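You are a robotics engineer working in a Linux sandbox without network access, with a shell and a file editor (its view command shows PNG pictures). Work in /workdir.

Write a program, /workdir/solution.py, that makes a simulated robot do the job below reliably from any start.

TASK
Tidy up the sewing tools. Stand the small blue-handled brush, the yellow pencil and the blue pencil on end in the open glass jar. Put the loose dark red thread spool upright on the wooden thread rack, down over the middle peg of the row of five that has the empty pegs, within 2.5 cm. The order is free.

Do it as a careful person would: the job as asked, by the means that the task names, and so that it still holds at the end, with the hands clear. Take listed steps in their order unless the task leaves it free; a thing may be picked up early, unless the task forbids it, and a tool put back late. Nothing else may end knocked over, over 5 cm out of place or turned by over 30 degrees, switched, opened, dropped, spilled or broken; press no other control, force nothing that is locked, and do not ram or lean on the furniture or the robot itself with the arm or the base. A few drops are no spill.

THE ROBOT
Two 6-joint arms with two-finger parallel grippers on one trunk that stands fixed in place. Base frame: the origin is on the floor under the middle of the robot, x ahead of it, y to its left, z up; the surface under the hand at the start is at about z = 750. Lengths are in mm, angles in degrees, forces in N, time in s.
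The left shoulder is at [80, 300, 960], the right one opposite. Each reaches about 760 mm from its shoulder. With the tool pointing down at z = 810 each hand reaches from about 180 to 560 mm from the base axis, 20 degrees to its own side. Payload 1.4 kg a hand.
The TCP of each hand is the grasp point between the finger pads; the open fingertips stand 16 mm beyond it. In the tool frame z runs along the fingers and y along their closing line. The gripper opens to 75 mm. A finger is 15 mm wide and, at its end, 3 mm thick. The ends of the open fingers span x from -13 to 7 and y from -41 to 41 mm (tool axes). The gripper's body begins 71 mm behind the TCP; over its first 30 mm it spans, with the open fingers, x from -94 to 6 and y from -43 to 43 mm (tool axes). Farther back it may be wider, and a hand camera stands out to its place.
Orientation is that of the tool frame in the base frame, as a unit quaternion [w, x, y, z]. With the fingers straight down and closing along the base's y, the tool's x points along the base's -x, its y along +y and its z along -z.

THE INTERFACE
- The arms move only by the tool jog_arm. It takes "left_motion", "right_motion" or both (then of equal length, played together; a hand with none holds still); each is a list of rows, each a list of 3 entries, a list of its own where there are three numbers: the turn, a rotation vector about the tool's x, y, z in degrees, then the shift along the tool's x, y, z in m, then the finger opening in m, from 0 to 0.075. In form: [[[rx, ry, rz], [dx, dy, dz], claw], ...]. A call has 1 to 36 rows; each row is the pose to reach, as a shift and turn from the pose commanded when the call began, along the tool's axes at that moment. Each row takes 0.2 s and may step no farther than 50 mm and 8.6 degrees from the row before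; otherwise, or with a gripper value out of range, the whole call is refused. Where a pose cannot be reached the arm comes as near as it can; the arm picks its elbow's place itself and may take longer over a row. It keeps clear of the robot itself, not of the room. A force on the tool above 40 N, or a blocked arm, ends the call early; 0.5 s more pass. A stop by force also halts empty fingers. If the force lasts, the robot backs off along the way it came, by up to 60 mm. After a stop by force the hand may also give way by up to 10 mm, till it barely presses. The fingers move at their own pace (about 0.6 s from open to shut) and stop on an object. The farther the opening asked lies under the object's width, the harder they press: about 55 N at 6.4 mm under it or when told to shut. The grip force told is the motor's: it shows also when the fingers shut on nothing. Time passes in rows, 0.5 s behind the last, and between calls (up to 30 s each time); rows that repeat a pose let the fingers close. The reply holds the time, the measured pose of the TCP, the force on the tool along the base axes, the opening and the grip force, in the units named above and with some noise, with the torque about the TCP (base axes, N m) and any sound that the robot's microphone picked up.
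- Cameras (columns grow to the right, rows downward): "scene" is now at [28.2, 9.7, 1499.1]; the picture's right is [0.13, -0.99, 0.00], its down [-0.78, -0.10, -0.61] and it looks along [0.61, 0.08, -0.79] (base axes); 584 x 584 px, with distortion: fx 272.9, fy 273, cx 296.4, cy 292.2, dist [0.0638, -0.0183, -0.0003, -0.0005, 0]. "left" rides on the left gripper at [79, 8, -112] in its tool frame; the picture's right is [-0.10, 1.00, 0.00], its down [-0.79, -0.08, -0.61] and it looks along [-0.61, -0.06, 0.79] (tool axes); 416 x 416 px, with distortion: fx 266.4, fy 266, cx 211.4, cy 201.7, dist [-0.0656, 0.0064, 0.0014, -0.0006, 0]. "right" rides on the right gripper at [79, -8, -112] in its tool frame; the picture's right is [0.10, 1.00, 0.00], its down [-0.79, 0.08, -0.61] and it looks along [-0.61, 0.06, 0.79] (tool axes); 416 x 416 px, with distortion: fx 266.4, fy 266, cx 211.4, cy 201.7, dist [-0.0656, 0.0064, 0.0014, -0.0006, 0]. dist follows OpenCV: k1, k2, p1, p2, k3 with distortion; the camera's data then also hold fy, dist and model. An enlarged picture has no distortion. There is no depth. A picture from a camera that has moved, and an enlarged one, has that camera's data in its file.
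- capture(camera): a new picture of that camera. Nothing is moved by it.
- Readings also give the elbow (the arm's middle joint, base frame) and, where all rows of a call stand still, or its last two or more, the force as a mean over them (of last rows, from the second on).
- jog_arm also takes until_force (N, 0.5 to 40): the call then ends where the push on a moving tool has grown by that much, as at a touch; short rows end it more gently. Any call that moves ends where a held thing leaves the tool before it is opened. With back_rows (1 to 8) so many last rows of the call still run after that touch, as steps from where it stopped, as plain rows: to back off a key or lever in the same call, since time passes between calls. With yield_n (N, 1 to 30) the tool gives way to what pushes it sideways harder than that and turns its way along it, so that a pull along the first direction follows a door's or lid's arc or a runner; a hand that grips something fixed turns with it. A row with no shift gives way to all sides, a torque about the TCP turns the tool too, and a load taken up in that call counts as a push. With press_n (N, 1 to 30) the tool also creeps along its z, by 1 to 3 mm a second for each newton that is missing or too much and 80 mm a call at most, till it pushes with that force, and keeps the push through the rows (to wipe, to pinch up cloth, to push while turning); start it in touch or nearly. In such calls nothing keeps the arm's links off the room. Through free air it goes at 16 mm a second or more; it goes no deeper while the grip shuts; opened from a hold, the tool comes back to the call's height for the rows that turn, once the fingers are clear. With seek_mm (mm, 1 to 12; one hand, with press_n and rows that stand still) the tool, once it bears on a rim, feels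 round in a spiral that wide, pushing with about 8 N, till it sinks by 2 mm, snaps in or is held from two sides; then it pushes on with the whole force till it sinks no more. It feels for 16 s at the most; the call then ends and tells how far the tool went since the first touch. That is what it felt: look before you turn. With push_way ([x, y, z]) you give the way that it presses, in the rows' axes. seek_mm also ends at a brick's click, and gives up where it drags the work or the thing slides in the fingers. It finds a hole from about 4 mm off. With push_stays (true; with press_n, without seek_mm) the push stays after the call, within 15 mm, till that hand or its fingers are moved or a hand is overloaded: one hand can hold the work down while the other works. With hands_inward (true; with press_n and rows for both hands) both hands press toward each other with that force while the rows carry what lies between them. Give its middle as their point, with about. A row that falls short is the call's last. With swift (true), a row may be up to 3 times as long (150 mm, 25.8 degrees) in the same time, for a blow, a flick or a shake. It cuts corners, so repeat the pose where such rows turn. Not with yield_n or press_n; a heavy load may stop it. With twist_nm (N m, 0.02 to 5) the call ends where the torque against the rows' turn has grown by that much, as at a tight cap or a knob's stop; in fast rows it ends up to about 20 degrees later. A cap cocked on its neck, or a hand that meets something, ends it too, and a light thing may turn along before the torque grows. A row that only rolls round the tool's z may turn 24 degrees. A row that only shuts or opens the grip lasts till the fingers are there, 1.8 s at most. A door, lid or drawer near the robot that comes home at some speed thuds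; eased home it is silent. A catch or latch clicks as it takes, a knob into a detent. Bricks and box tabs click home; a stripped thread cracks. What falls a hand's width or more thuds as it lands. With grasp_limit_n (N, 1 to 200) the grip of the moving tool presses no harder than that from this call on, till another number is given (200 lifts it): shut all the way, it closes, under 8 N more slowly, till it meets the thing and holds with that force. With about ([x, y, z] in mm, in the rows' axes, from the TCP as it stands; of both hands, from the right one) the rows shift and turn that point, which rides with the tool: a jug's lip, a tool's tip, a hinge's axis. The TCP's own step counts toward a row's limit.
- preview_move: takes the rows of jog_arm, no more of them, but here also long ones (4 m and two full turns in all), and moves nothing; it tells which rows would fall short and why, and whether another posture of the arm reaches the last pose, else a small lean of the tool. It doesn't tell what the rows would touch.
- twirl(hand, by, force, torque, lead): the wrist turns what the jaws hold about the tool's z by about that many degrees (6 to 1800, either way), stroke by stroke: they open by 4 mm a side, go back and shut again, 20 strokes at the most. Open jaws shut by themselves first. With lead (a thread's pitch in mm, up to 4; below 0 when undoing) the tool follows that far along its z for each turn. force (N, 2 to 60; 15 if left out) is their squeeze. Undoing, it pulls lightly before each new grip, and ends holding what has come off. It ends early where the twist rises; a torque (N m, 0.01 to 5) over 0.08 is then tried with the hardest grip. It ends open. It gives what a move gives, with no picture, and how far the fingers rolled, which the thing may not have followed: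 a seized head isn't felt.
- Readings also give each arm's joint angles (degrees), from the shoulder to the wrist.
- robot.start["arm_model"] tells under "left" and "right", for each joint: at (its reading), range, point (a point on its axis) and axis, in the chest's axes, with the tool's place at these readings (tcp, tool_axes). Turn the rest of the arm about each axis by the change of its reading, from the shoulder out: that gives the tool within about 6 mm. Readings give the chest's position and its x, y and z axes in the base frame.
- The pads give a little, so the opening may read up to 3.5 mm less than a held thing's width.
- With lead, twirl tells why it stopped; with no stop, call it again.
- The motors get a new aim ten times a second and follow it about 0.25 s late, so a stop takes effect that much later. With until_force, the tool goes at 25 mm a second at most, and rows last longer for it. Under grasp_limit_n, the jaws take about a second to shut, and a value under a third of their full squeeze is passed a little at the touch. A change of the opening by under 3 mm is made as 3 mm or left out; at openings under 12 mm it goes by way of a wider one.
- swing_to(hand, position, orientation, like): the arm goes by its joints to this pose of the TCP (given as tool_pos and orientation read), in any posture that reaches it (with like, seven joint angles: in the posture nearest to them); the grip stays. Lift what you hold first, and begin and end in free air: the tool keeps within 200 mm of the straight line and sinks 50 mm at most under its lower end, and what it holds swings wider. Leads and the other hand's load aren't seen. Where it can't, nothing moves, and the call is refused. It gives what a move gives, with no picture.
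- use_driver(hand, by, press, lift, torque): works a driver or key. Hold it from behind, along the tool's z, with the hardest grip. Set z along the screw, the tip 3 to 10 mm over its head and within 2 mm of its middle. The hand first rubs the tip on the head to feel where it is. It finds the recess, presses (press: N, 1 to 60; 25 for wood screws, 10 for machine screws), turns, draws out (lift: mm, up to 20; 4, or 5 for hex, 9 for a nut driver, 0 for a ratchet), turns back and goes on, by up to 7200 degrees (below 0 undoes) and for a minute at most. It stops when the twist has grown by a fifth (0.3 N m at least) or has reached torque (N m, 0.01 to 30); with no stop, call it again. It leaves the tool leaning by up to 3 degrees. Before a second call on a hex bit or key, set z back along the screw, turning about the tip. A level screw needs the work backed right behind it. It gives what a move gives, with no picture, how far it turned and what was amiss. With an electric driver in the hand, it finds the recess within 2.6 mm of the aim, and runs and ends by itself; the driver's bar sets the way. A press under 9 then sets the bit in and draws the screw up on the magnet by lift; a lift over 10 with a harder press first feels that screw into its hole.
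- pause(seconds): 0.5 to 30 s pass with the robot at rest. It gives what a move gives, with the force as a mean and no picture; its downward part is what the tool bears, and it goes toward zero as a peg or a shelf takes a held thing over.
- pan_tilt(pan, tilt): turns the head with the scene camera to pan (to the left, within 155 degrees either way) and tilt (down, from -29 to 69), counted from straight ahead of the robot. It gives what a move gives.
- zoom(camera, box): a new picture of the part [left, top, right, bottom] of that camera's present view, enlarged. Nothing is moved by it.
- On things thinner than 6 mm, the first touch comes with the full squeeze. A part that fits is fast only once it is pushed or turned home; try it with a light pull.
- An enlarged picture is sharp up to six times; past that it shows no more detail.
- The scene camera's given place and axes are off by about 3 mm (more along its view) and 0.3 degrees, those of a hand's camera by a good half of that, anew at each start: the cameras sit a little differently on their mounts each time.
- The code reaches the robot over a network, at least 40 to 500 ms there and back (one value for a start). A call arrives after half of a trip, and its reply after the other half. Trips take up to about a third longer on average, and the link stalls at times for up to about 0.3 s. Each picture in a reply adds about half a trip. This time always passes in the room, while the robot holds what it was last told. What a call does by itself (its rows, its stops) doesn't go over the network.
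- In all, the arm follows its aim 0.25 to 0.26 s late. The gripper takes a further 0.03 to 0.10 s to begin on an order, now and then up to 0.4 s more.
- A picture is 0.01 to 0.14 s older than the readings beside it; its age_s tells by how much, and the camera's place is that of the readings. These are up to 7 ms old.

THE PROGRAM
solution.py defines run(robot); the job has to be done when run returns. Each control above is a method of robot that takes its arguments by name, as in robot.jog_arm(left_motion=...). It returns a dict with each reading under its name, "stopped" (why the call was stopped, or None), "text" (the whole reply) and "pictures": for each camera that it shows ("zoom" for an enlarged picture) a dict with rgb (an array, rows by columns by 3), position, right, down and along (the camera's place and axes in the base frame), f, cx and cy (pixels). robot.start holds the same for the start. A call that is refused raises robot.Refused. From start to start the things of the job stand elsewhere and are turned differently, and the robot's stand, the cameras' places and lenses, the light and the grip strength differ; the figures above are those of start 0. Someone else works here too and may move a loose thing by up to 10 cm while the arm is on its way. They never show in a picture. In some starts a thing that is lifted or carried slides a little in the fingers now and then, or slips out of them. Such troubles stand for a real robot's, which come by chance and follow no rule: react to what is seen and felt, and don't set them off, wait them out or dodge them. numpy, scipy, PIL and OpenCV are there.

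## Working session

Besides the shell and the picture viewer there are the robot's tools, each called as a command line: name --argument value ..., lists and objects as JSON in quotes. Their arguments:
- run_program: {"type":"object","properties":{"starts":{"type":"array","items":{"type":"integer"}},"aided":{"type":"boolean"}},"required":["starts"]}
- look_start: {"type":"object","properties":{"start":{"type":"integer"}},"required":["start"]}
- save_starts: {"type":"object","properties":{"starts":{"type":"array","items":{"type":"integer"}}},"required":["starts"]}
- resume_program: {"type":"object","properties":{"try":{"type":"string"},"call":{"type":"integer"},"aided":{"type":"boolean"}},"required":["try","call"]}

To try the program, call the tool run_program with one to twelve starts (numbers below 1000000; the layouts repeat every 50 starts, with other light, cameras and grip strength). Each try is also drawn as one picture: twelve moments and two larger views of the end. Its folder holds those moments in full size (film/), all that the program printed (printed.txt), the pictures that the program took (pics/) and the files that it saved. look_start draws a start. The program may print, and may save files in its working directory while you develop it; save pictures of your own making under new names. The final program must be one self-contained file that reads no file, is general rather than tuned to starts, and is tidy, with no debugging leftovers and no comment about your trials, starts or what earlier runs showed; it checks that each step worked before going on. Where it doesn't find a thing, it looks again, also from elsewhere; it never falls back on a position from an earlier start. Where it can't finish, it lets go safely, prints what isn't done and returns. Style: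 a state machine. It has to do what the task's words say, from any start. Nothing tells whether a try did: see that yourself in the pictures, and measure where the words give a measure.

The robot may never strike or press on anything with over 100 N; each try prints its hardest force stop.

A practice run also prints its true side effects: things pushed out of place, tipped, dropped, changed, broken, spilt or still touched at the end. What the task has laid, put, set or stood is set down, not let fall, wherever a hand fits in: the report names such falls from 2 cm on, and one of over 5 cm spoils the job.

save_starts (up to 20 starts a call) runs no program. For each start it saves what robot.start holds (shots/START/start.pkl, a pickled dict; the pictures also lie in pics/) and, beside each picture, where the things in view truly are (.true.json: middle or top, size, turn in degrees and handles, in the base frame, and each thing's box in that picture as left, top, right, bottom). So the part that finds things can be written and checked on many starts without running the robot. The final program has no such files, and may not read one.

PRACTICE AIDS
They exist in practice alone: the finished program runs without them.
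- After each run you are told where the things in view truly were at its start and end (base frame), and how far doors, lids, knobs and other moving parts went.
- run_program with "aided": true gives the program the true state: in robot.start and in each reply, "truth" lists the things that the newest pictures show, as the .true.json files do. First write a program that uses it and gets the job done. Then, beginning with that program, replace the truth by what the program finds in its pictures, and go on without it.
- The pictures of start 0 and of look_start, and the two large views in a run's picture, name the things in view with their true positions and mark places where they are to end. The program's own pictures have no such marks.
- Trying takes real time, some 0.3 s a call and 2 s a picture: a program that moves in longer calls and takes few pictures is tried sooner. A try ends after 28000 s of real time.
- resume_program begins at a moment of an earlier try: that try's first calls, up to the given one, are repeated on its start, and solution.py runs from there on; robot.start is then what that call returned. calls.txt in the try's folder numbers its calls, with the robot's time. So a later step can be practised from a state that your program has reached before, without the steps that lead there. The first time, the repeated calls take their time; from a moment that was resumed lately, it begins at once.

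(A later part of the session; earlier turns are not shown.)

run_program --starts '[0]' --aided true

```text
start 0: the program ran to its end; ended at 9 s after 14 calls; force stops 0; side effects: none; picture: runs/004_start0/film.png
truly, at the start (base frame, mm): lint brush middle [394.0, 13.0, 753.0], turned -124.0 degrees; button jar middle [644.0, -186.0, 796.0], turned 91.0 degrees; pencil middle [473.0, -5.0, 754.0], turned 82.0 degrees; pencil middle [564.0, -149.0, 754.0], turned -76.0 degrees; thread spool middle [550.0, 310.0, 778.0], turned 90.0 degrees; free thread peg top [548.0, 170.0, 762.0], turned -90.0 degrees; thread spool middle [592.0, 250.0, 790.0], turned 129.0 degrees; thread spool middle [592.0, 210.0, 790.0], turned 46.0 degrees; thread stand middle [570.0, 170.0, 773.0], turned -90.0 degrees; thread spool middle [592.0, 170.0, 790.0], turned -161.0 degrees; thread spool middle [592.0, 130.0, 790.0], turned -27.0 degrees; thread spool middle [548.0, 90.0, 790.0], turned -61.0 degrees; button middle [637.0, -198.0, 756.0], turned 85.0 degrees; button middle [637.0, -174.0, 756.0], turned 89.0 degrees; thread spool middle [592.0, 90.0, 790.0], turned -136.0 degrees; button middle [658.0, -186.0, 756.0], turned 35.0 degrees
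truly, at the end (base frame, mm): lint brush middle [394.0, 13.0, 753.0], turned -124.0 degrees; button jar middle [644.0, -186.0, 796.0], turned 91.0 degrees; pencil middle [473.0, -5.0, 754.0], turned 82.0 degrees; pencil middle [564.0, -149.0, 754.0], turned -76.0 degrees; thread spool middle [550.0, 310.0, 778.0], turned 90.0 degrees; free thread peg top [548.0, 170.0, 762.0], turned -90.0 degrees; thread spool middle [592.0, 170.0, 790.0], turned -161.0 degrees; thread spool middle [592.0, 130.0, 790.0], turned -27.0 degrees; thread spool middle [592.0, 210.0, 790.0], turned 46.0 degrees; thread spool middle [548.0, 90.0, 790.0], turned -61.0 degrees; thread stand middle [570.0, 170.0, 773.0], turned -90.0 degrees; thread spool middle [592.0, 90.0, 790.0], turned -136.0 degrees; thread spool middle [592.0, 250.0, 790.0], turned 129.0 degrees; bobbin middle [668.0, 155.0, 760.0], turned 90.0 degrees; bobbin middle [668.0, 185.0, 760.0], turned 90.0 degrees; bobbin box lid middle [681.0, 155.0, 772.0], turned to -0.0 degrees (shut 0.0, open 120.0)
truly, parts that move: bobbin box lid turns from 0 (shut) to 120 (open) degrees: -0 at the start, -0 to -0 on the way, -0 at the end
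5.9
left_tool_pos: [537.0, 162.6, 874.4]
left_orientation: [0.065, 0.003, 0.998, -0.018]
left_force: [-15.2, 3.4, -4.4]
left_moment: [-0.25, -0.79, -0.07]
left_opening: 75.2
left_gripper_force: 0.0
left_joint angles: [14.7, 64.5, 0.0, 29.1, 78.7, 89.9, 14.4]
left_elbow: [309.9, 234.0, 1073.9]
right_tool_pos: [561.5, -185.3, 926.0]
right_orientation: [0.496, -0.002, 0.869, -0.001]
right_force: [4.0, 1.4, -0.3]
right_moment: [0.02, 0.02, 0.04]
right_opening: 40.0
right_gripper_force: 0.1
right_joint angles: [16.8, 20.5, 0.0, 111.6, -10.4, 104.3, 8.4]
right_elbow: [167.9, -268.1, 1207.0]
chest position: [-0.0, -0.2, 960.1]
chest axes: [[1.0, 0.0, 0.0], [0.0, 1.0, 0.0], [0.0, 0.0, 1.0]]
head pan, tilt: [7.5, 52.3]
{'position': array([449.8, 173.6, 973. ]), 'right': array([ 0.1053,  0.994 , -0.0301]), 'down': array([ 0.6666, -0.0481,  0.7439]), 'along': array([ 0.738 , -0.0985, -0.6677]), 'f': 542.7, 'cx': 210.8, 'cy': 212.0, 'age_s': 0.029, 'rgb': (416, 416, 3)}
clock: 7.7
left_tool_pos: [560.6, 156.3, 873.4]
left_orientation: [0.111, 0.003, 0.993, -0.03]
left_force: [-17.6, 4.1, -6.1]
left_moment: [-0.43, -1.51, -0.02]
left_opening: 75.2
left_gripper_force: 0.1
left_joint angles: [14.8, 64.8, 0.0, 28.8, 73.2, 89.8, 14.4]
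left_elbow: [310.3, 233.9, 1073.0]
right_tool_pos: [561.4, -185.3, 925.9]
right_orientation: [0.496, -0.003, 0.869, 0.0]
right_force: [4.9, 0.9, -0.4]
right_moment: [0.0, 0.02, 0.05]
right_opening: 40.0
right_gripper_force: 0.1
right_joint angles: [16.8, 20.5, 0.0, 111.6, -10.4, 104.3, 8.4]
right_elbow: [167.9, -268.1, 1207.0]
chest position: [-0.0, -0.2, 960.1]
chest axes: [[1.0, 0.0, 0.0], [0.0, 1.0, 0.0], [0.0, 0.0, 1.0]]
head pan, tilt: [-0.1, 55.0] []
clock: 9.3
left_tool_pos: [562.0, 156.0, 875.3]
left_orientation: [0.115, 0.003, 0.993, -0.031]
left_force: [-16.5, 4.1, -5.1]
left_mean force: [-16.82, 4.71, -5.82]
left_moment: [-0.42, -1.5, -0.05]
left_opening: 75.2
left_gripper_force: 0.0
left_joint angles: [14.8, 64.8, 0.0, 28.4, 73.1, 89.8, 14.4]
left_elbow: [310.1, 233.9, 1071.9]
right_tool_pos: [561.3, -185.3, 925.9]
right_orientation: [0.496, -0.003, 0.869, 0.0]
right_force: [4.4, 1.7, -0.3]
right_mean force: [4.17, 1.07, -0.39]
right_moment: [0.02, 0.07, 0.07]
right_opening: 40.0
right_gripper_force: 0.0
right_joint angles: [16.8, 20.5, 0.0, 111.6, -10.4, 104.3, 8.4]
right_elbow: [167.9, -268.1, 1207.0]
chest position: [-0.0, -0.2, 960.1]
chest axes: [[1.0, 0.0, 0.0], [0.0, 1.0, 0.0], [0.0, 0.0, 1.0]]
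head pan, tilt: [-0.1, 55.0]
```

```bash
cd /workdir/runs/004_start0; ls . pics film; cat calls.txt; head -c 6500 printed.txt
```

```text
.:
calls.txt
film
film.png
pics
printed.txt
solution.py

film:
00_0s.png
01_0s.png
02_0s.png
03_6s.png
04_6s.png
05_6s.png
06_6s.png
07_6s.png
08_6s.png
09_9s.png
10_9s.png
11_9s.png

pics:
000_left.json
000_left.png
000_right.json
000_right.png
000_scene.json
000_scene.png
001_zoom.json
001_zoom.png
002_zoom.json
002_zoom.png
003_zoom.json
003_zoom.png
004_zoom.json
004_zoom.png
008_right.json
008_right.png
009_zoom.json
009_zoom.png
012_left.json
012_left.png
013_zoom.json
013_zoom.png
1 0.1 s zoom
2 0.3 s zoom
3 0.6 s zoom
4 0.8 s zoom
5 2.2 s jog_arm
6 2.3 s preview_move
7 3.7 s swing_to
8 3.9 s capture
9 4.2 s zoom
10 5.9 s swing_to
11 6.1 s capture
12 6.3 s zoom
13 7.7 s pan_tilt
14 9.3 s pause
/workdir/runs/004_start0 ['.link', 'solution.py', 'printed.txt', 'pics'] True
{'position': array([  28.2,    9.7, 1499.1]), 'right': array([ 0.1299, -0.9915,  0.    ]), 'down': array([-0.7847, -0.1028, -0.6112]), 'along': array([ 0.6061,  0.0794, -0.7914]), 'f': 2665.1, 'cx': -499.2, 'cy': 391.3, 'age_s': 0.033, 'rgb': (584, 584, 3)}
9.77 times; it has an f, cx and cy of its own
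{'position': array([  28.2,    9.7, 1499.1]), 'right': array([ 0.1299, -0.9915,  0.    ]), 'down': array([-0.7847, -0.1028, -0.6112]), 'along': array([ 0.6061,  0.0794, -0.7914]), 'f': 1664.6, 'cx': 457.9, 'cy': 299.0, 'age_s': 0.029, 'rgb': (584, 584, 3)}
{'position': array([  28.2,    9.7, 1499.1]), 'right': array([ 0.1299, -0.9915,  0.    ]), 'down': array([-0.7847, -0.1028, -0.6112]), 'along': array([ 0.6061,  0.0794, -0.7914]), 'f': 1664.6, 'cx': 173.0, 'cy': 33.0, 'age_s': 0.045, 'rgb': (584, 584, 3)}
{'position': array([  28.2,    9.7, 1499.1]), 'right': array([ 0.1299, -0.9915,  0.    ]), 'down': array([-0.7847, -0.1028, -0.6112]), 'along': array([ 0.6061,  0.0794, -0.7914]), 'f': 1151.6, 'cx': -343.3, 'cy': 155.8, 'age_s': 0.017, 'rgb': (584, 584, 3)}
clock: 2.2
left_tool_pos: [398.6, 300.5, 884.9]
left_orientation: [0.004, 0.003, 1.0, 0.002]
left_force: [-0.5, -0.1, 0.2]
left_moment: [0.05, 0.0, -0.04]
left_opening: 75.2
left_gripper_force: 0.0
left_joint angles: [0.0, 26.7, 0.0, 93.2, 59.7, 90.2, -0.2]
left_elbow: [199.1, 299.8, 1195.8]
right_tool_pos: [395.4, -300.0, 938.4]
right_orientation: [-0.008, -0.004, 1.0, -0.004]
right_force: [0.0, -1.3, -2.9]
right_moment: [0.02, -0.06, 0.0]
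right_opening: 40.0
right_gripper_force: 0.2
right_joint angles: [0.3, 25.0, 0.0, 83.5, 72.3, 90.5, -0.2]
right_elbow: [191.7, -298.8, 1199.0]
right joints allow a turn about the tool's z of: [120.0, -120.0]
chest position: [-0.0, -0.2, 960.1]
chest axes: [[1.0, 0.0, 0.0], [0.0, 1.0, 0.0], [0.0, 0.0, 1.0]]
head pan, tilt: [7.5, 52.3] [] dict_keys(['stopped', 'text', 'clock', 'left_tool_pos', 'left_orientation', 'left_force', 'left_moment', 'left_opening', 'left_gripper_force', 'left_joint angles', 'left_elbow', 'right_tool_pos', 'right_orientation', 'right_force', 'right_moment', 'right_opening', 'right_gripper_force', 'right_joint angles', 'right_elbow', "right joints allow a turn about the tool's z of", 'chest position', 'chest axes', 'head pan, tilt', 'truth', 'pictures'])
right hand would fall short: row 1 (row 1: joint 4 at its end (1 is at the shoulder); short by 415.0 mm and 0.0 degrees; no clear posture reaches the last pose from here)
clock: 3.7
left_tool_pos: [398.6, 300.6, 884.9]
left_orientation: [0.004, 0.002, 1.0, 0.002]
left_force: [0.1, 0.1, -0.9]
left_moment: [-0.01, 0.02, 0.0]
left_opening: 75.2
left_gripper_force: 0.0
left_joint angles: [0.0, 26.7, 0.0, 93.2, 59.7, 90.2, -0.2]
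left_elbow: [199.1, 299.8, 1195.8]
right_tool_pos: [561.6, -185.2, 926.0]
right_orientation: [0.496, -0.003, 0.869, 0.0]
right_force: [4.4, 1.0, 1.2]
right_moment: [0.03, 0.09, 0.09]
right_opening: 40.0
right_gripper_force: 0.1
right_joint angles: [16.8, 20.6, 0.0, 111.6, -10.4, 104.3, 8.4]
right_elbow: [167.9, -266.8, 1206.8]
chest position: [-0.0, -0.2, 960.1]
chest axes: [[1.0, 0.0, 0.0], [0.0, 1.0, 0.0], [0.0, 0.0, 1.0]]
head pan, tilt: [7.5, 52.3]
taken
{'position': array([  28.2,    9.7, 1499.1]), 'right': array([ 0.1299, -0.9915,  0.    ]), 'down': array([-0.7847, -0.1028, -0.6112]), 'along': array([ 0.6061,  0.0794, -0.7914]), 'f': 1002.5, 'cx': -84.3, 'cy': 310.7, 'age_s': 0.034, 'rgb': (584, 584, 3)}
clock: 5.9
left_tool_pos: [537.0, 162.6, 874.4]
left_orientation: [0.065, 0.003, 0.998, -0.018]
left_force: [-15.2, 3.4, -4.4]
left_moment: [-0.25, -0.79, -0.07]
left_opening: 75.2
left_gripper_force: 0.0
left_joint angles: [14.7, 64.5, 0.0, 29.1, 78.7, 89.9, 14.4]
left_elbow: [309.9, 234.0, 1073.9]
right_tool_pos: [561.5, -185.3, 926.0]
right_orientation: [0.496, -0.002, 0.869, -0.001]
right_force: [4.0, 1.4, -0.3]
right_moment: [0.02, 0.02, 0.04]
right_opening: 40.0
right_gripper_force: 0.1
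right_joint angles: [16.8, 20.5, 0.0, 111.6, -10.4, 104.3, 8.4]
right_elbow: [167.9, -268.1, 1207.0]
chest position: [-0.0, -0.2, 960.1]
chest axes: [[1.0, 0.0, 0.0], [0.0, 1.0, 0.0], [0.0, 0.0, 1.0]]
head pan, tilt: [7.5, 52.3]
{'position': array([449.8, 173.6, 973. ]), 'right': array([ 0.1053,  0.994 , -0.0301]), 'down': array([ 0.6666, -0.0481,  0.7439]), 'along': array([ 0.738 , -0.0985, -0.6677]), 'f': 542.7, 'cx': 210.8, 'cy': 212.0, 'age_s': 0.029, 'rgb': (416, 416, 3)}
clock: 7.7
left_tool_pos: [560.6, 156.3, 873.4]
left_orientation: [0.111, 0.003, 0.993, -0.03]
left_force: [-17.6, 4.1, -6.1]
left_moment: [-0.43, -1.51, -0.02]
left_opening: 75.2
left_gripper_force: 0.1
left_joint angles: [14.8, 64.8, 0.0, 28.8, 73.2, 89.8, 14.4]
left_elbow: [310.3, 233.9, 1073.0]
right_tool_pos: [561.4, -185.3, 925.9]
right_orientation: [0.496, -0.003, 0.869, 0.0]
right_force: [4.9, 0.9, -0.4]
right_moment: [0.0, 0.02, 0.05]
right_opening: 40.0
right_gripper_force: 0.1
right_joint angles: [16.8, 20.5, 0.0, 111.6, -10.4, 104.3, 8.4]
right_elbow: [167.9, -268.1, 1207.0]
chest position: [-0.0, -0.2, 960.1]
chest axes: [[1.0, 0.0, 0.0], [0.0, 1.0, 0.0], [0.0, 0.0, 1.0]]
head pan, tilt: [-0.1, 55.0] []
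clock: 9.3
left_tool_pos: [562.0, 156.0, 875.3]
left_orientation: [0.115, 0.003, 0.993, -0.031]
left_force: [-16.5, 4.1, -5.1]
left_mean force: [-16.82, 4.71, -5.82]
left_moment: [-0.42, -1.5, -0.05]
left_opening: 75.2
left_gripper_force: 0.0
left_joint angles: [14.8, 64.8, 0.0, 28.4, 73.1, 89.8, 14.4]
left_elbow: [310.1, 233.9, 1071.9]
right_tool_pos: [561.3, -185.3, 925.9]
right_orientation: [0.496, -0.003, 0.869, 0.0]
right_force: [4.4, 1.7, -0.3]
right_mean force: [4.17, 1.07, -0.39]
right_moment: [0.02, 0.07, 0.07]
right_opening: 40.0
right_gripper_force: 0.0
right_joint angles: [16.8, 20.5, 0.0, 111.6, -10.4, 104.3, 8.4]
right_elbow: [167.9, -268.1, 1207.0]
chest position: [-0.0, -0.2, 960.1]
chest axes: [[1.0, 0.0, 0.0], [0.0, 1.0, 0.0], [0.0, 0.0, 1.0]]
head pan, tilt: [-0.1, 55.0]
```

View /workdir/runs/004_start0/film.png

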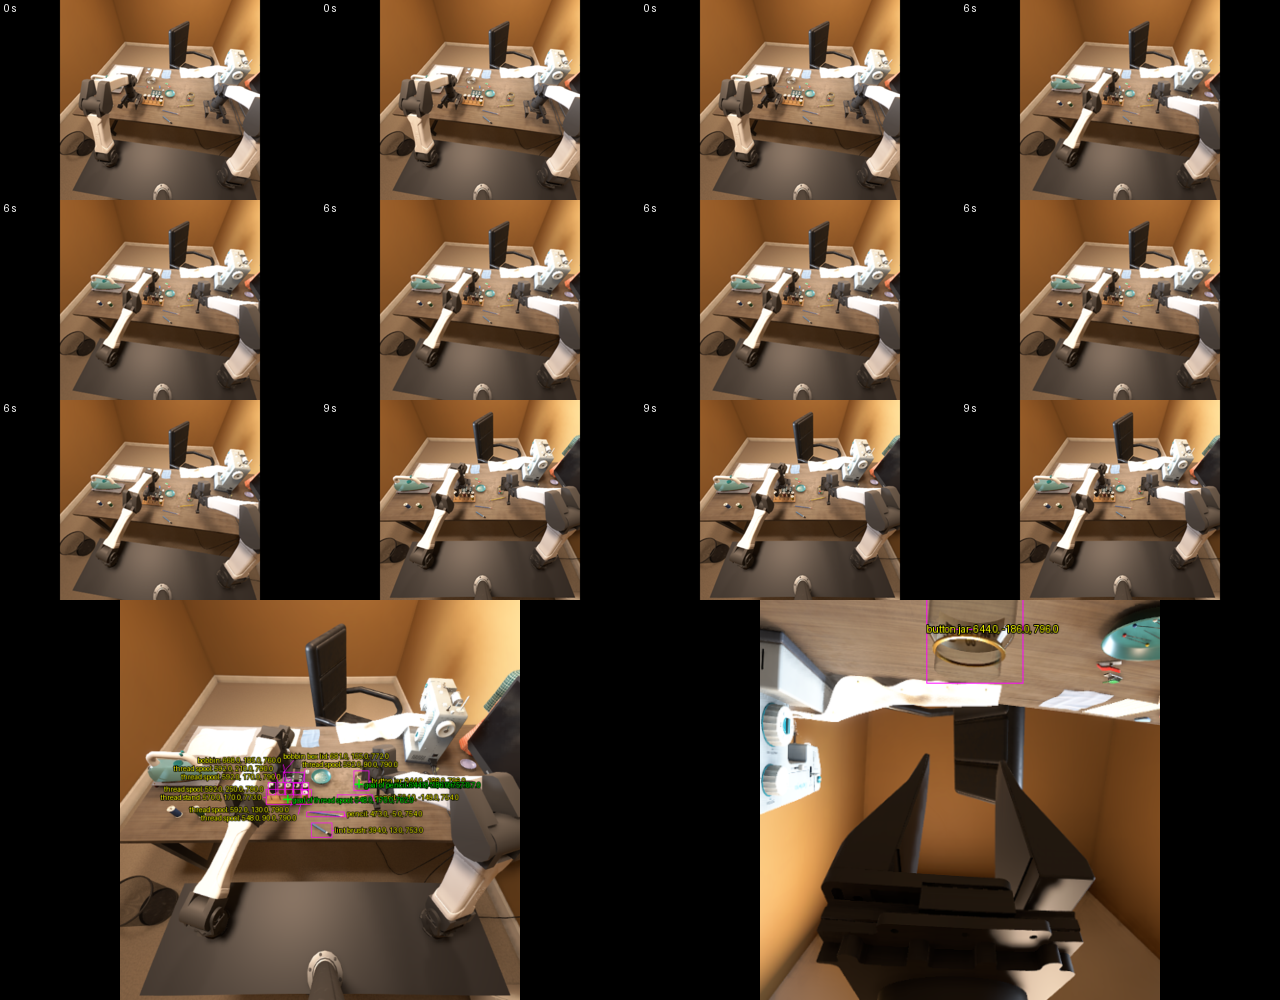

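```bash
cd /workdir; cat > dev/mm.py <<'E'
import sys,cv2,numpy as np
# usage: mm.py cols size files...
cols=int(sys.argv[1]); S=int(sys.argv[2]); ims=[]
for f in sys.argv[3:]:
    im=cv2.imread(f); s=S/max(im.shape[:2]); im=cv2.resize(im,None,fx=s,fy=s,interpolation=cv2.INTER_AREA if s<1 else cv2.INTER_CUBIC)
    o=np.zeros((S,S,3),np.uint8); o[:im.shape[0],:im.shape[1]]=im[:S,:S]
    p=f.split('/'); cv2.putText(o,(p[-3][-9:] if len(p)>2 else '')+' '+p[-1][:-4],(3,12),0,0.4,(0,255,255),1); ims.append(o)
while len(ims)%cols: ims.append(np.zeros((S,S,3),np.uint8))
cv2.imwrite('/workdir/m.png',np.vstack([np.hstack(ims[i:i+cols]) for i in range(0,len(ims),cols)]))
E
cd runs/004_start0/pics; python3 /workdir/dev/mm.py 3 520 001_zoom.png 002_zoom.png 003_zoom.png 004_zoom.png 009_zoom.png 012_left.png
```

```text
(no output)
```

View /workdir/m.png

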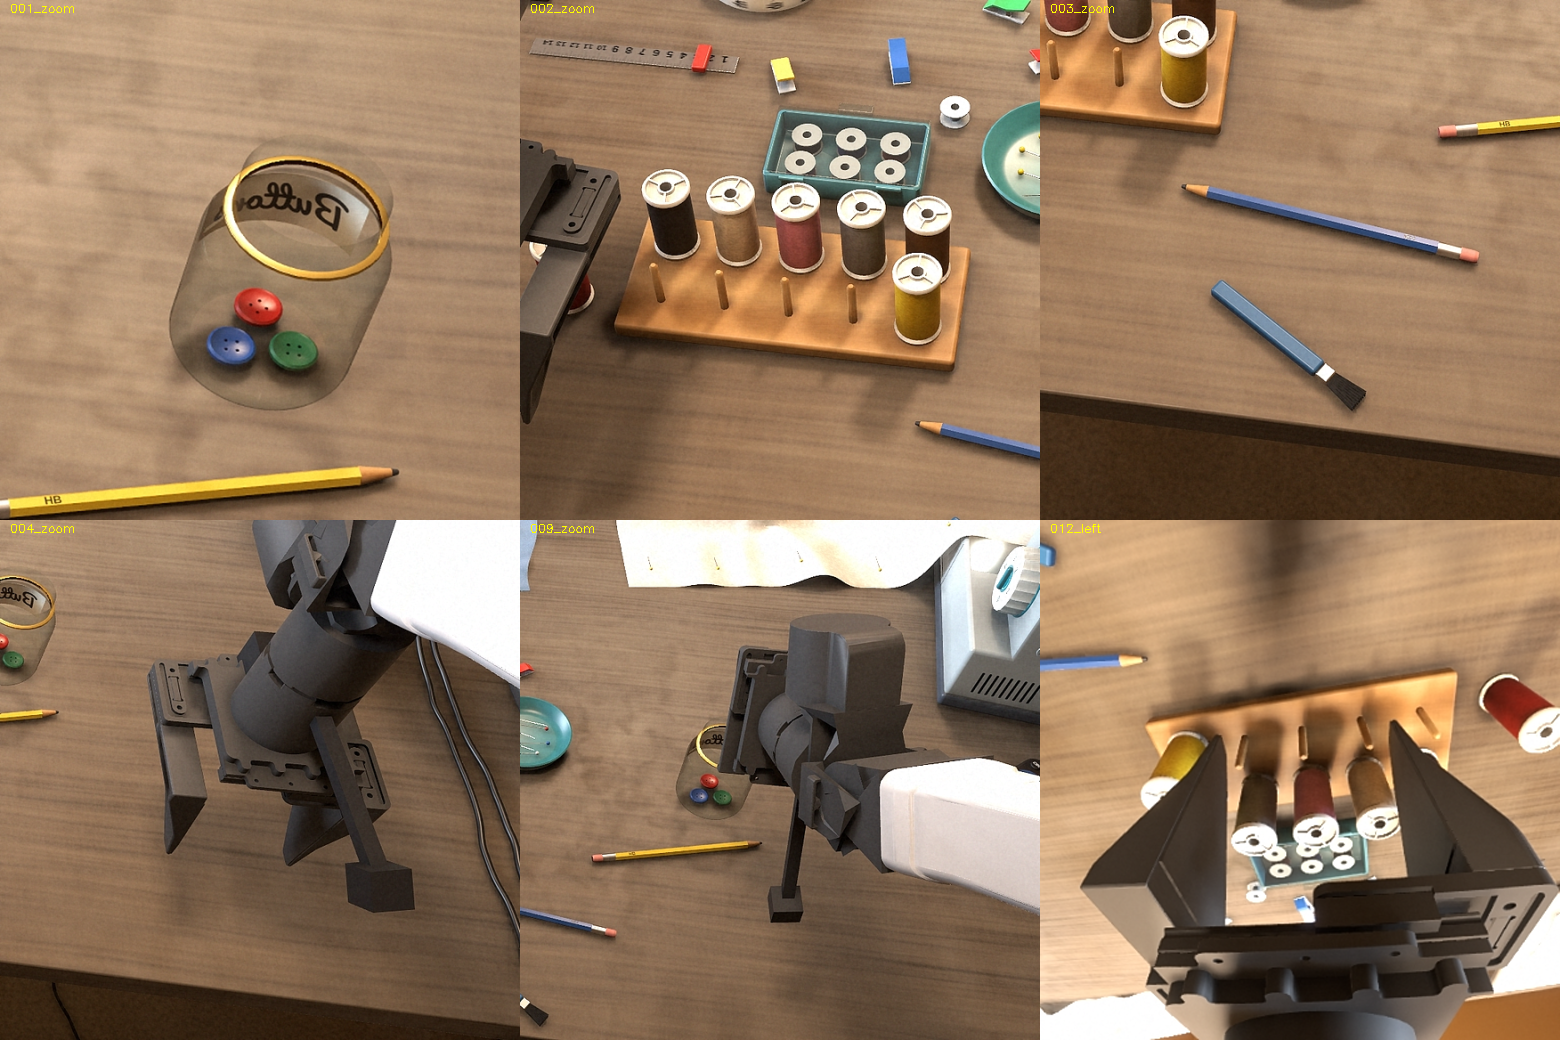

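```bash
cd /workdir; cat > dev/lib.py <<'E'
import numpy as np, pickle, math, cv2
from scipy.spatial.transform import Rotation as Rot
np.set_printoptions(precision=2,suppress=True,linewidth=170)
def rv(v): return cv2.Rodrigues(np.asarray(v,float))[0]
def lg(R): return Rot.from_matrix(R).as_rotvec()
def qR(q): return Rot.from_quat([q[1],q[2],q[3],q[0]]).as_matrix()
def Rq(R):
    q=Rot.from_matrix(R).as_quat(); return [float(x) for x in (q[3],*q[:3])]
def toolR(yaw,pitch,roll=0):
    return rv([0,0,np.radians(yaw)])@rv([0,-np.radians(pitch),0])@np.diag([-1,1,-1.])@rv([0,0,np.radians(roll)])
def proj(c,P):
    d=np.asarray(P,float)-c['position']; z=d@c['along']; x=d@c['right']/z; y=d@c['down']/z
    k=c.get('dist',np.zeros(5)); r=x*x+y*y; s=1+k[0]*r+k[1]*r*r
    xd=x*s+2*k[2]*x*y+k[3]*(r+2*x*x); yd=y*s+k[2]*(r+2*y*y)+2*k[3]*x*y
    return np.stack([c['cx']+c['f']*xd, c['cy']+c.get('fy',c['f'])*yd],-1)
class Kin:
    def __init__(s,m,chest):
        i=[0,1,3,4,5,6]; s.at=np.radians(m['at'])[i]; s.rng=np.radians(m['range'])[i]
        s.pt=np.array(m['point'])[i]+chest; s.ax=np.array(m['axis'])[i]; s.ax/=np.linalg.norm(s.ax,axis=1)[:,None]
        s.p=np.array(m['tcp'])+chest; u,_,v=np.linalg.svd(np.array(m['tool_axes']).T); s.R=u@v
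    def fk(s,q,jac=False):
        R=np.eye(3); t=np.zeros(3); A=[];P=[]
        for k in range(6):
            A.append(R@s.ax[k]); P.append(R@s.pt[k]+t)
            r=rv(s.ax[k]*(q[k]-s.at[k])); t=t+R@(s.pt[k]-r@s.pt[k]); R=R@r
        p=R@s.p+t; Rt=R@s.R
        if not jac: return p,Rt
        A=np.array(A);P=np.array(P)
        return p,Rt,np.vstack([np.cross(A,p-P).T,A.T]),P
    def ik(s,p,R,q=None):
        q=np.radians([0,30,90,50,90,0.]) if q is None else q.copy()
        W=np.array([1,1,1,200,200,200.])
        for it in range(60):
            a,B,J,_=s.fk(q,True); e=np.r_[p-a,lg(R@B.T)]*W; J=J*W[:,None]
            if np.linalg.norm(e)<0.05: break
            d=np.linalg.solve(J.T@J+np.eye(6)*20,J.T@e); d*=min(1,0.4/np.abs(d).max())
            q=np.clip(q+d,s.rng[:,0],s.rng[:,1])
        return q,np.linalg.norm(e)
class Bot:
    def __init__(s,robot):
        s.r=robot; s.log=[]; s.last=robot.start; s.sc=robot.start['pictures']['scene']
        s.cmd={h:s.pose(h) for h in('left','right')}; s.claw={'left':75,'right':75}
        s.kin={h:Kin(robot.start['arm_model'][h],np.array([0,0,960.])) for h in s.cmd}
    def pose(s,h): return np.array(s.last[h+'_tool_pos']),qR(s.last[h+'_orientation'])
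    def q(s,h): return np.radians(s.last[h+'_joint angles'])[[0,1,3,4,5,6]]
    def err(s,h):
        p,R=s.pose(h); c,C=s.cmd[h]; return np.r_[p-c,np.degrees(lg(R@C.T))]
    def show(s,h,t=''):
        print(t,h,'p',s.pose(h)[0],'err',s.err(h),'F',s.last[h+'_force'],'q',np.degrees(s.q(h)),'o',s.last[h+'_opening'],s.last[h+'_gripper_force'],s.last['stopped'])
    def swing(s,h,p,R):
        s.last=s.r.swing_to(hand=h,position=[float(x) for x in p],orientation=Rq(R)); s.cmd[h]=(np.array(p,float),R)
    def move(s,h,p=None,R=None,claw=None,step=25,astep=6,hold=1,**kw):
        c,C=s.cmd[h]; p=c if p is None else np.array(p,float); R=C if R is None else R
        if claw is not None: s.claw[h]=claw
        d=C.T@(p-c); w=np.degrees(lg(C.T@R)); n=max(1,math.ceil(np.linalg.norm(d)/step),math.ceil(np.linalg.norm(w)/astep)); n=min(n,36-hold)
        rows=[[(w*min(i,n)/n).tolist(),(d*min(i,n)/n/1000).tolist(),s.claw[h]/1000] for i in range(1,n+1+hold)]
        s.last=s.r.jog_arm(**{h+'_motion':rows},**kw); s.cmd[h]=(p,R); return s.last
    def cap(s,h,tag=''):
        r=s.r.capture(camera=h); c=r['pictures'][h]; s.log.append(dict(tag=tag,cam=h,pic=c,read={k:v for k,v in s.last.items() if k not in('pictures','text')},truth=r.get('truth'),cmd=dict(s.cmd)))
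        if h=='scene': s.sc=c
        return c
    def zoom(s,h,box,tag=''):
        r=s.r.zoom(camera=h,box=[int(x) for x in box]); c=r['pictures']['zoom']; s.log.append(dict(tag=tag,cam=h+'z',pic=c,read={k:v for k,v in s.last.items() if k not in('pictures','text')},truth=r.get('truth'),cmd=dict(s.cmd))); return c
    def szoom(s,P,h,tag=''):
        u,v=proj(s.sc,P); return s.zoom('scene',[u-h,v-h,u+h,v+h],tag)
    def save(s): pickle.dump(dict(log=s.log,start=s.r.start),open('log.pkl','wb'))
E
cat > solution.py <<'E'
import sys; sys.path.insert(0,'/workdir/dev')
from lib import *
def run(robot):
    b=Bot(robot)
    b.swing('right',[250,-500,1000],toolR(-40,10)); b.show('right')
    b.swing('left',[250,500,1000],toolR(40,10)); b.show('left')
    b.cap('scene')
    for P in [(420,200),(420,-50),(420,-300),(680,200),(680,-50),(680,-300)]:
        b.szoom([*P,750],55,'map')
    h='right'
    b.swing(h,[420,-150,860],toolR(20,10)); b.show(h)
    for k in range(2):
        b.last=robot.pause(seconds=1); b.show(h,'pause')
    for ax in range(3):
        for d in [1,1,1,2,2,2,-2,-2,-2,-2,-2,-2]:
            p=b.cmd[h][0].copy(); p[ax]+=d; b.move(h,p); b.show(h,f'ax{ax} {d}')
    rng=np.random.default_rng(1)
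    n=0
    while n<26:
        p=np.array([rng.uniform(380,580),rng.uniform(-300,0),rng.uniform(880,930)])
        R=toolR(rng.uniform(-90,120),rng.uniform(-30,25))
        q,e=b.kin[h].ik(p,R)
        if e>0.5 or q[2]<np.radians(45) or abs(q[3])>np.radians(80) or abs(q[5])>np.radians(105): continue
        b.swing(h,p,R); b.move(h); b.show(h,f'n{n}'); print('    fk',b.kin[h].fk(b.q(h))[0]-b.pose(h)[0]); b.cap(h,'cal'); n+=1
    b.save()
E
```

```text
(no output)
```

run_program --starts '[0,3]'

```text
start 0: the program ran to its end; ended at 119 s after 126 calls; force stops 0; side effects: none; picture: runs/005_start0/film.png
truly, at the start (base frame, mm): lint brush middle [394.0, 13.0, 753.0], turned -124.0 degrees; button jar middle [644.0, -186.0, 796.0], turned 91.0 degrees; pencil middle [473.0, -5.0, 754.0], turned 82.0 degrees; pencil middle [564.0, -149.0, 754.0], turned -76.0 degrees; thread spool middle [550.0, 310.0, 778.0], turned 90.0 degrees; free thread peg top [548.0, 170.0, 762.0], turned -90.0 degrees; thread spool middle [592.0, 250.0, 790.0], turned 129.0 degrees; thread spool middle [592.0, 210.0, 790.0], turned 46.0 degrees; thread stand middle [570.0, 170.0, 773.0], turned -90.0 degrees; thread spool middle [592.0, 170.0, 790.0], turned -161.0 degrees; thread spool middle [592.0, 130.0, 790.0], turned -27.0 degrees; thread spool middle [548.0, 90.0, 790.0], turned -61.0 degrees; button middle [637.0, -198.0, 756.0], turned 85.0 degrees; button middle [637.0, -174.0, 756.0], turned 89.0 degrees; thread spool middle [592.0, 90.0, 790.0], turned -136.0 degrees; button middle [658.0, -186.0, 756.0], turned 35.0 degrees
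truly, at the end (base frame, mm): lint brush middle [394.0, 13.0, 753.0], turned -124.0 degrees; button jar middle [644.0, -186.0, 796.0], turned 91.0 degrees; pencil middle [473.0, -5.0, 754.0], turned 82.0 degrees; pencil middle [564.0, -149.0, 754.0], turned -76.0 degrees; thread spool middle [550.0, 310.0, 778.0], turned 90.0 degrees; free thread peg top [548.0, 170.0, 762.0], turned -90.0 degrees; button middle [637.0, -198.0, 756.0], turned 85.0 degrees; button middle [637.0, -174.0, 756.0], turned 89.0 degrees; button middle [658.0, -186.0, 756.0], turned 35.0 degrees; thread spool middle [470.0, 550.0, 778.0], turned 90.0 degrees; remote control middle [675.0, -490.0, 759.0], turned -142.0 degrees; thread spool middle [470.0, 650.0, 778.0], turned 90.0 degrees; thread spool middle [548.0, 90.0, 790.0], turned -61.0 degrees; pin dish middle [695.0, 15.0, 759.0], turned 90.0 degrees; handwheel middle [778.0, -539.0, 976.0], turned to 0.0 degrees (shut 0.0, open 360.0); thread spool middle [592.0, 90.0, 790.0], turned -136.0 degrees
truly, parts that move: bobbin box lid turns from 0 (shut) to 120 (open) degrees: -0 at the start, -0 to -0 on the way, -0 at the end; handwheel turns from 0 (shut) to 360 (open) degrees: 0 at the start, 0 to 0 on the way, 0 at the end; monitor power button slides from 0 (shut) to 2 (open) mm: -0 at the start, -0 to -0 on the way, -0 at the end; remote button two slides from 0 (shut) to 2 (open) mm: -0 at the start, -0 to -0 on the way, -0 at the end; remote button one slides from 0 (shut) to 2 (open) mm: -0 at the start, -0 to -0 on the way, -0 at the end; remote back button slides from 0 (shut) to 2 (open) mm: -0 at the start, -0 to -0 on the way, -0 at the end
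 0.03  0.15]
n12 right p [ 433.5 -279.4  890.4] err [ 2.13 -1.36 -2.49 -0.35  0.29  0.  ] F [3.8, -0.1, -0.4] q [  5.9  25.6  92.6  58.3  82.8 -64.2] o 75.2 0.0 None
    fk [ 0.49 -0.52  0.2 ]
n13 right p [ 404.2 -186.2  902.9] err [-1.53  0.93  1.85  0.72 -0.17  0.03] F [-5.0, -2.2, -0.2] q [ 22.3  34.1  78.6  71.2  91.6 -27.4] o 75.2 0.0 None
    fk [0.05 0.51 0.13]
n14 right p [ 439.4 -130.3  920.3] err [-3.21 -3.31 -8.28 -0.97  1.43 -0.31] F [1.5, 0.5, -1.7] q [ 24.6  32.5  75.1  64.9  80.3 -47. ] o 75.2 0.1 None
    fk [-0.09 -0.1   0.35]
n15 right p [ 394.9 -151.6  888. ] err [-0.52  1.87 -2.64  0.23  0.77  0.39] F [3.0, 1.1, -0.7] q [16.  25.9 94.4 60.9 87.5 77.7] o 75.2 0.0 None
    fk [ 0.01 -0.16 -0.26]
n16 right p [ 527.2 -242.   902.7] err [ 0.48  1.65  3.08  0.46 -0.76 -0.14] F [-6.3, -0.5, -1.3] q [  7.3  42.5  63.   62.9 101.8  47.7] o 75.2 0.1 None
    fk [-0.29 -0.35 -0.05]
n17 right p [ 442.3 -179.4  925. ] err [ 0.51  1.93 -2.05  0.28  0.41  0.36] F [3.5, 1.1, 0.6] q [ 21.1  24.2  87.   59.5 112.2  66.6] o 75.2 0.0 None
    fk [ 0.44 -0.2   0.39]
n18 right p [ 481.9 -294.4  908.6] err [ 1.14  0.58  3.92 -0.22 -0.49  0.04] F [-1.7, 0.5, -0.5] q [  12.1   28.4   89.1   59.   104.3 -102.4] o 75.2 0.1 None
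    fk [-0.07  0.2   0.29]
n19 right p [ 468.8 -188.3  906.1] err [-0.56  0.14  2.25 -0.25 -0.49  0.27] F [-5.5, 0.3, -0.6] q [ 3.8 45.4 62.8 78.5 74.1 65.7] o 75.2 0.1 None
    fk [ 0.21 -0.22  0.48]
n20 right p [ 491.3 -182.5  914.9] err [-1.11  1.17 -4.68  0.02  0.78 -0.25] F [3.7, 1.6, 0.7] q [ 14.8  34.8  73.2  56.5  83.3 -21.1] o 75.2 0.1 None
    fk [-0.03  0.26  0.09]
n21 right p [ 502.2 -289.9  892.1] err [-0.12 -0.07  2.76  0.13 -0.34 -0.25] F [-6.8, 0.6, -0.9] q [  5.   47.2  57.9  73.6  88.9 -46.5] o 75.2 0.0 None
    fk [-0.35 -0.27 -0.07]
n22 right p [ 523.9 -216.5  888.7] err [ 0.43  0.61  1.99 -0.4  -0.48  0.15] F [2.2, 0.8, 0.3] q [-1.6 53.6 53.  77.1 70.5 77.9] o 75.2 0.0 None
    fk [-0.11 -0.36  0.16]
n23 right p [ 418.7 -140.8  898.6] err [ 0.34 -1.89 -3.95 -0.56  0.75 -0.18] F [4.7, 0.8, -0.2] q [ 20.7  29.   85.6  66.3  67.8 -90.1] o 75.2 0.0 None
    fk [ 0.11 -0.02  0.36]
n24 right p [ 434.2 -211.8  889.4] err [ 1.33  1.7   4.51  0.3  -0.57  0.36] F [2.0, 0.8, 1.9] q [ 16.3  29.1  87.9  58.7  85.5 -49.5] o 75.2 0.1 None
    fk [-0.35 -0.03 -0.28]
n25 right p [ 457.2 -294.2  886.6] err [ 0.07 -0.15  2.51 -0.23 -0.67  0.28] F [-4.1, 0.1, -0.7] q [-5.  42.9 68.3 73.7 85.5 39. ] o 75.2 0.1 None
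    fk [0.32 0.24 0.37]

start 3: the program ran to its end; ended at 129 s after 126 calls; force stops 0; side effects: none; picture: runs/005_start3/film.png
truly, at the start (base frame, mm): lint brush middle [360.0, 33.0, 753.0], turned 139.0 degrees; button jar middle [549.0, -207.0, 796.0], turned 86.0 degrees; pencil middle [377.0, -34.0, 754.0], turned 179.0 degrees; pencil middle [443.0, -297.0, 754.0], turned 13.0 degrees; thread spool middle [450.0, 310.0, 778.0], turned 90.0 degrees; free thread peg top [448.0, 170.0, 762.0], turned -90.0 degrees; thread spool middle [492.0, 250.0, 790.0], turned 129.0 degrees; thread spool middle [492.0, 210.0, 790.0], turned 46.0 degrees; thread spool middle [492.0, 170.0, 790.0], turned -161.0 degrees; thread stand middle [470.0, 170.0, 773.0], turned -90.0 degrees; button middle [541.0, -219.0, 756.0], turned 80.0 degrees; button middle [543.0, -194.0, 756.0], turned 83.0 degrees; thread spool middle [492.0, 130.0, 790.0], turned -27.0 degrees; button middle [563.0, -208.0, 756.0], turned 29.0 degrees; thread spool middle [448.0, 90.0, 790.0], turned -61.0 degrees; bobbin middle [568.0, 185.0, 760.0], turned 90.0 degrees
truly, at the end (base frame, mm): lint brush middle [360.0, 33.0, 753.0], turned 139.0 degrees; button jar middle [549.0, -207.0, 796.0], turned 86.0 degrees; pencil middle [377.0, -34.0, 754.0], turned 179.0 degrees; pencil middle [443.0, -297.0, 754.0], turned 13.0 degrees; thread spool middle [450.0, 310.0, 778.0], turned 90.0 degrees; free thread peg top [448.0, 170.0, 762.0], turned -90.0 degrees; button middle [541.0, -219.0, 756.0], turned 80.0 degrees; button middle [543.0, -194.0, 756.0], turned 83.0 degrees; button middle [563.0, -208.0, 756.0], turned 29.0 degrees; thread spool middle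 [370.0, 550.0, 778.0], turned 90.0 degrees; remote control middle [575.0, -490.0, 759.0], turned -142.0 degrees; thread spool middle [370.0, 650.0, 778.0], turned 90.0 degrees; handwheel middle [678.0, -539.0, 976.0], turned to 0.0 degrees (shut 0.0, open 360.0); loose pin middle [612.0, 9.0, 755.0], turned -96.0 degrees; sewing machine plug middle [661.0, -569.0, 790.0], turned -100.0 degrees; pin dish middle [595.0, 15.0, 759.0], turned 90.0 degrees
truly, parts that move: remote button two slides from 0 (shut) to 2 (open) mm: -0 at the start, -0 to -0 on the way, -0 at the end; remote next button slides from 0 (shut) to 2 (open) mm: -0 at the start, -0 to -0 on the way, -0 at the end; remote ok button slides from 0 (shut) to 2 (open) mm: -0 at the start, -0 to -0 on the way, -0 at the end; handwheel turns from 0 (shut) to 360 (open) degrees: 0 at the start, 0 to 0 on the way, 0 at the end; remote power button slides from 0 (shut) to 2 (open) mm: -0 at the start, -0 to -0 on the way, -0 at the end; iron heat dial turns from 0 (shut) to 270 (open) degrees: 0 at the start, 0 to 0 on the way, 0 at the end; remote button one slides from 0 (shut) to 2 (open) mm: -0 at the start, -0 to -0 on the way, -0 at the end; remote back button slides from 0 (shut) to 2 (open) mm: -0 at the start, -0 to -0 on the way, -0 at the end
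.12 -0.46]
n12 right p [ 432.6 -279.8  889.9] err [ 1.23 -1.76 -2.99 -0.29  0.18  0.16] F [3.9, -0.4, -0.5] q [  5.9  25.4  93.1  58.1  82.7 -64.3] o 75.0 0.1 None
    fk [-0.05  0.01 -0.33]
n13 right p [ 404.9 -186.9  903.1] err [-0.83  0.23  2.05  0.36 -0.21  0.2 ] F [-4.2, -1.1, -0.9] q [ 22.3  34.2  78.5  71.3  92.1 -27.5] o 75.0 0.1 None
    fk [-0.   -0.2  -0.12]
n14 right p [ 439.8 -129.7  920.4] err [-2.81 -2.71 -8.18 -0.81  1.42 -0.47] F [-0.2, 0.7, -1.6] q [ 24.6  32.7  74.8  65.   80.2 -46.8] o 75.0 0.1 None
    fk [ 0.05 -0.02  0.09]
n15 right p [ 394.6 -152.   887.6] err [-0.82  1.47 -3.04  0.18  0.66  0.55] F [2.9, 1.4, -0.2] q [16.  25.7 94.7 60.6 87.6 77.6] o 75.0 0.1 None
    fk [ 0.13 -0.11 -0.15]
n16 right p [ 526.7 -243.   902.9] err [-0.02  0.65  3.28  0.34 -0.71 -0.05] F [-6.7, -1.4, -1.1] q [  7.3  42.3  63.2  62.8 101.9  47.6] o 75.0 0.0 None
    fk [-0.11  0.23  0.29]
n17 right p [ 441.3 -180.   924.1] err [-0.49  1.33 -2.95  0.15  0.56  0.05] F [2.9, 1.2, 0.5] q [ 21.1  24.3  87.2  59.7 112.3  66.9] o 75.0 0.0 None
    fk [-0.08 -0.43 -0.51]
n18 right p [ 481.4 -294.4  908.2] err [ 0.64  0.58  3.52 -0.21 -0.51 -0.12] F [-2.2, 0.3, 0.3] q [  12.1   28.4   89.3   58.9  104.3 -102.2] o 75.0 0.1 None
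    fk [-0.21  0.08 -0.37]
n19 right p [ 468.6 -188.   906.3] err [-0.76  0.44  2.45 -0.37 -0.57  0.62] F [-5.4, 1.0, -1.0] q [ 3.9 45.3 63.  78.3 74.1 65.4] o 75.0 0.0 None
    fk [-0.07  0.09  0.03]
n20 right p [ 492.  -183.   914.7] err [-0.41  0.67 -4.88  0.02  0.78 -0.25] F [5.6, 1.6, 0.5] q [ 14.7  35.   72.9  56.7  83.4 -21.2] o 75.0 0.1 None
    fk [ 0.   -0.26  0.05]
n21 right p [ 502.5 -290.1  893.3] err [ 0.18 -0.27  3.96  0.13 -0.59 -0.35] F [-4.8, 0.6, -0.3] q [  5.   47.   57.9  73.5  89.  -46.4] o 75.0 0.1 None
    fk [ 0.02 -0.26  0.12]
n22 right p [ 523.4 -216.4  890.7] err [-0.07  0.71  3.99 -0.38 -0.72  0.6 ] F [-7.2, 0.0, -0.1] q [-1.5 53.4 52.8 77.3 70.5 77.4] o 75.0 0.1 None
    fk [0.04 0.31 0.53]
n23 right p [ 418.4 -140.3  899. ] err [ 0.04 -1.39 -3.55 -0.35  0.49 -0.4 ] F [4.2, 0.7, 0.9] q [ 20.8  28.6  86.2  65.7  67.7 -89.9] o 75.0 0.1 None
    fk [-0.12  0.39 -0.09]
n24 right p [ 433.7 -212.1  888. ] err [ 0.83  1.4   3.11  0.4  -0.51  0.27] F [-2.3, 0.1, 0.7] q [ 16.2  29.1  88.1  58.5  85.3 -49.5] o 75.0 0.2 None
    fk [0.03 0.14 0.06]
n25 right p [ 457.  -294.2  887. ] err [-0.13 -0.15  2.91 -0.18 -0.56  0.29] F [-4.5, 0.5, -0.1] q [-5.  42.9 68.2 73.9 85.6 39. ] o 75.0 0.0 None
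    fk [ 0.07 -0.03  0.34]
```

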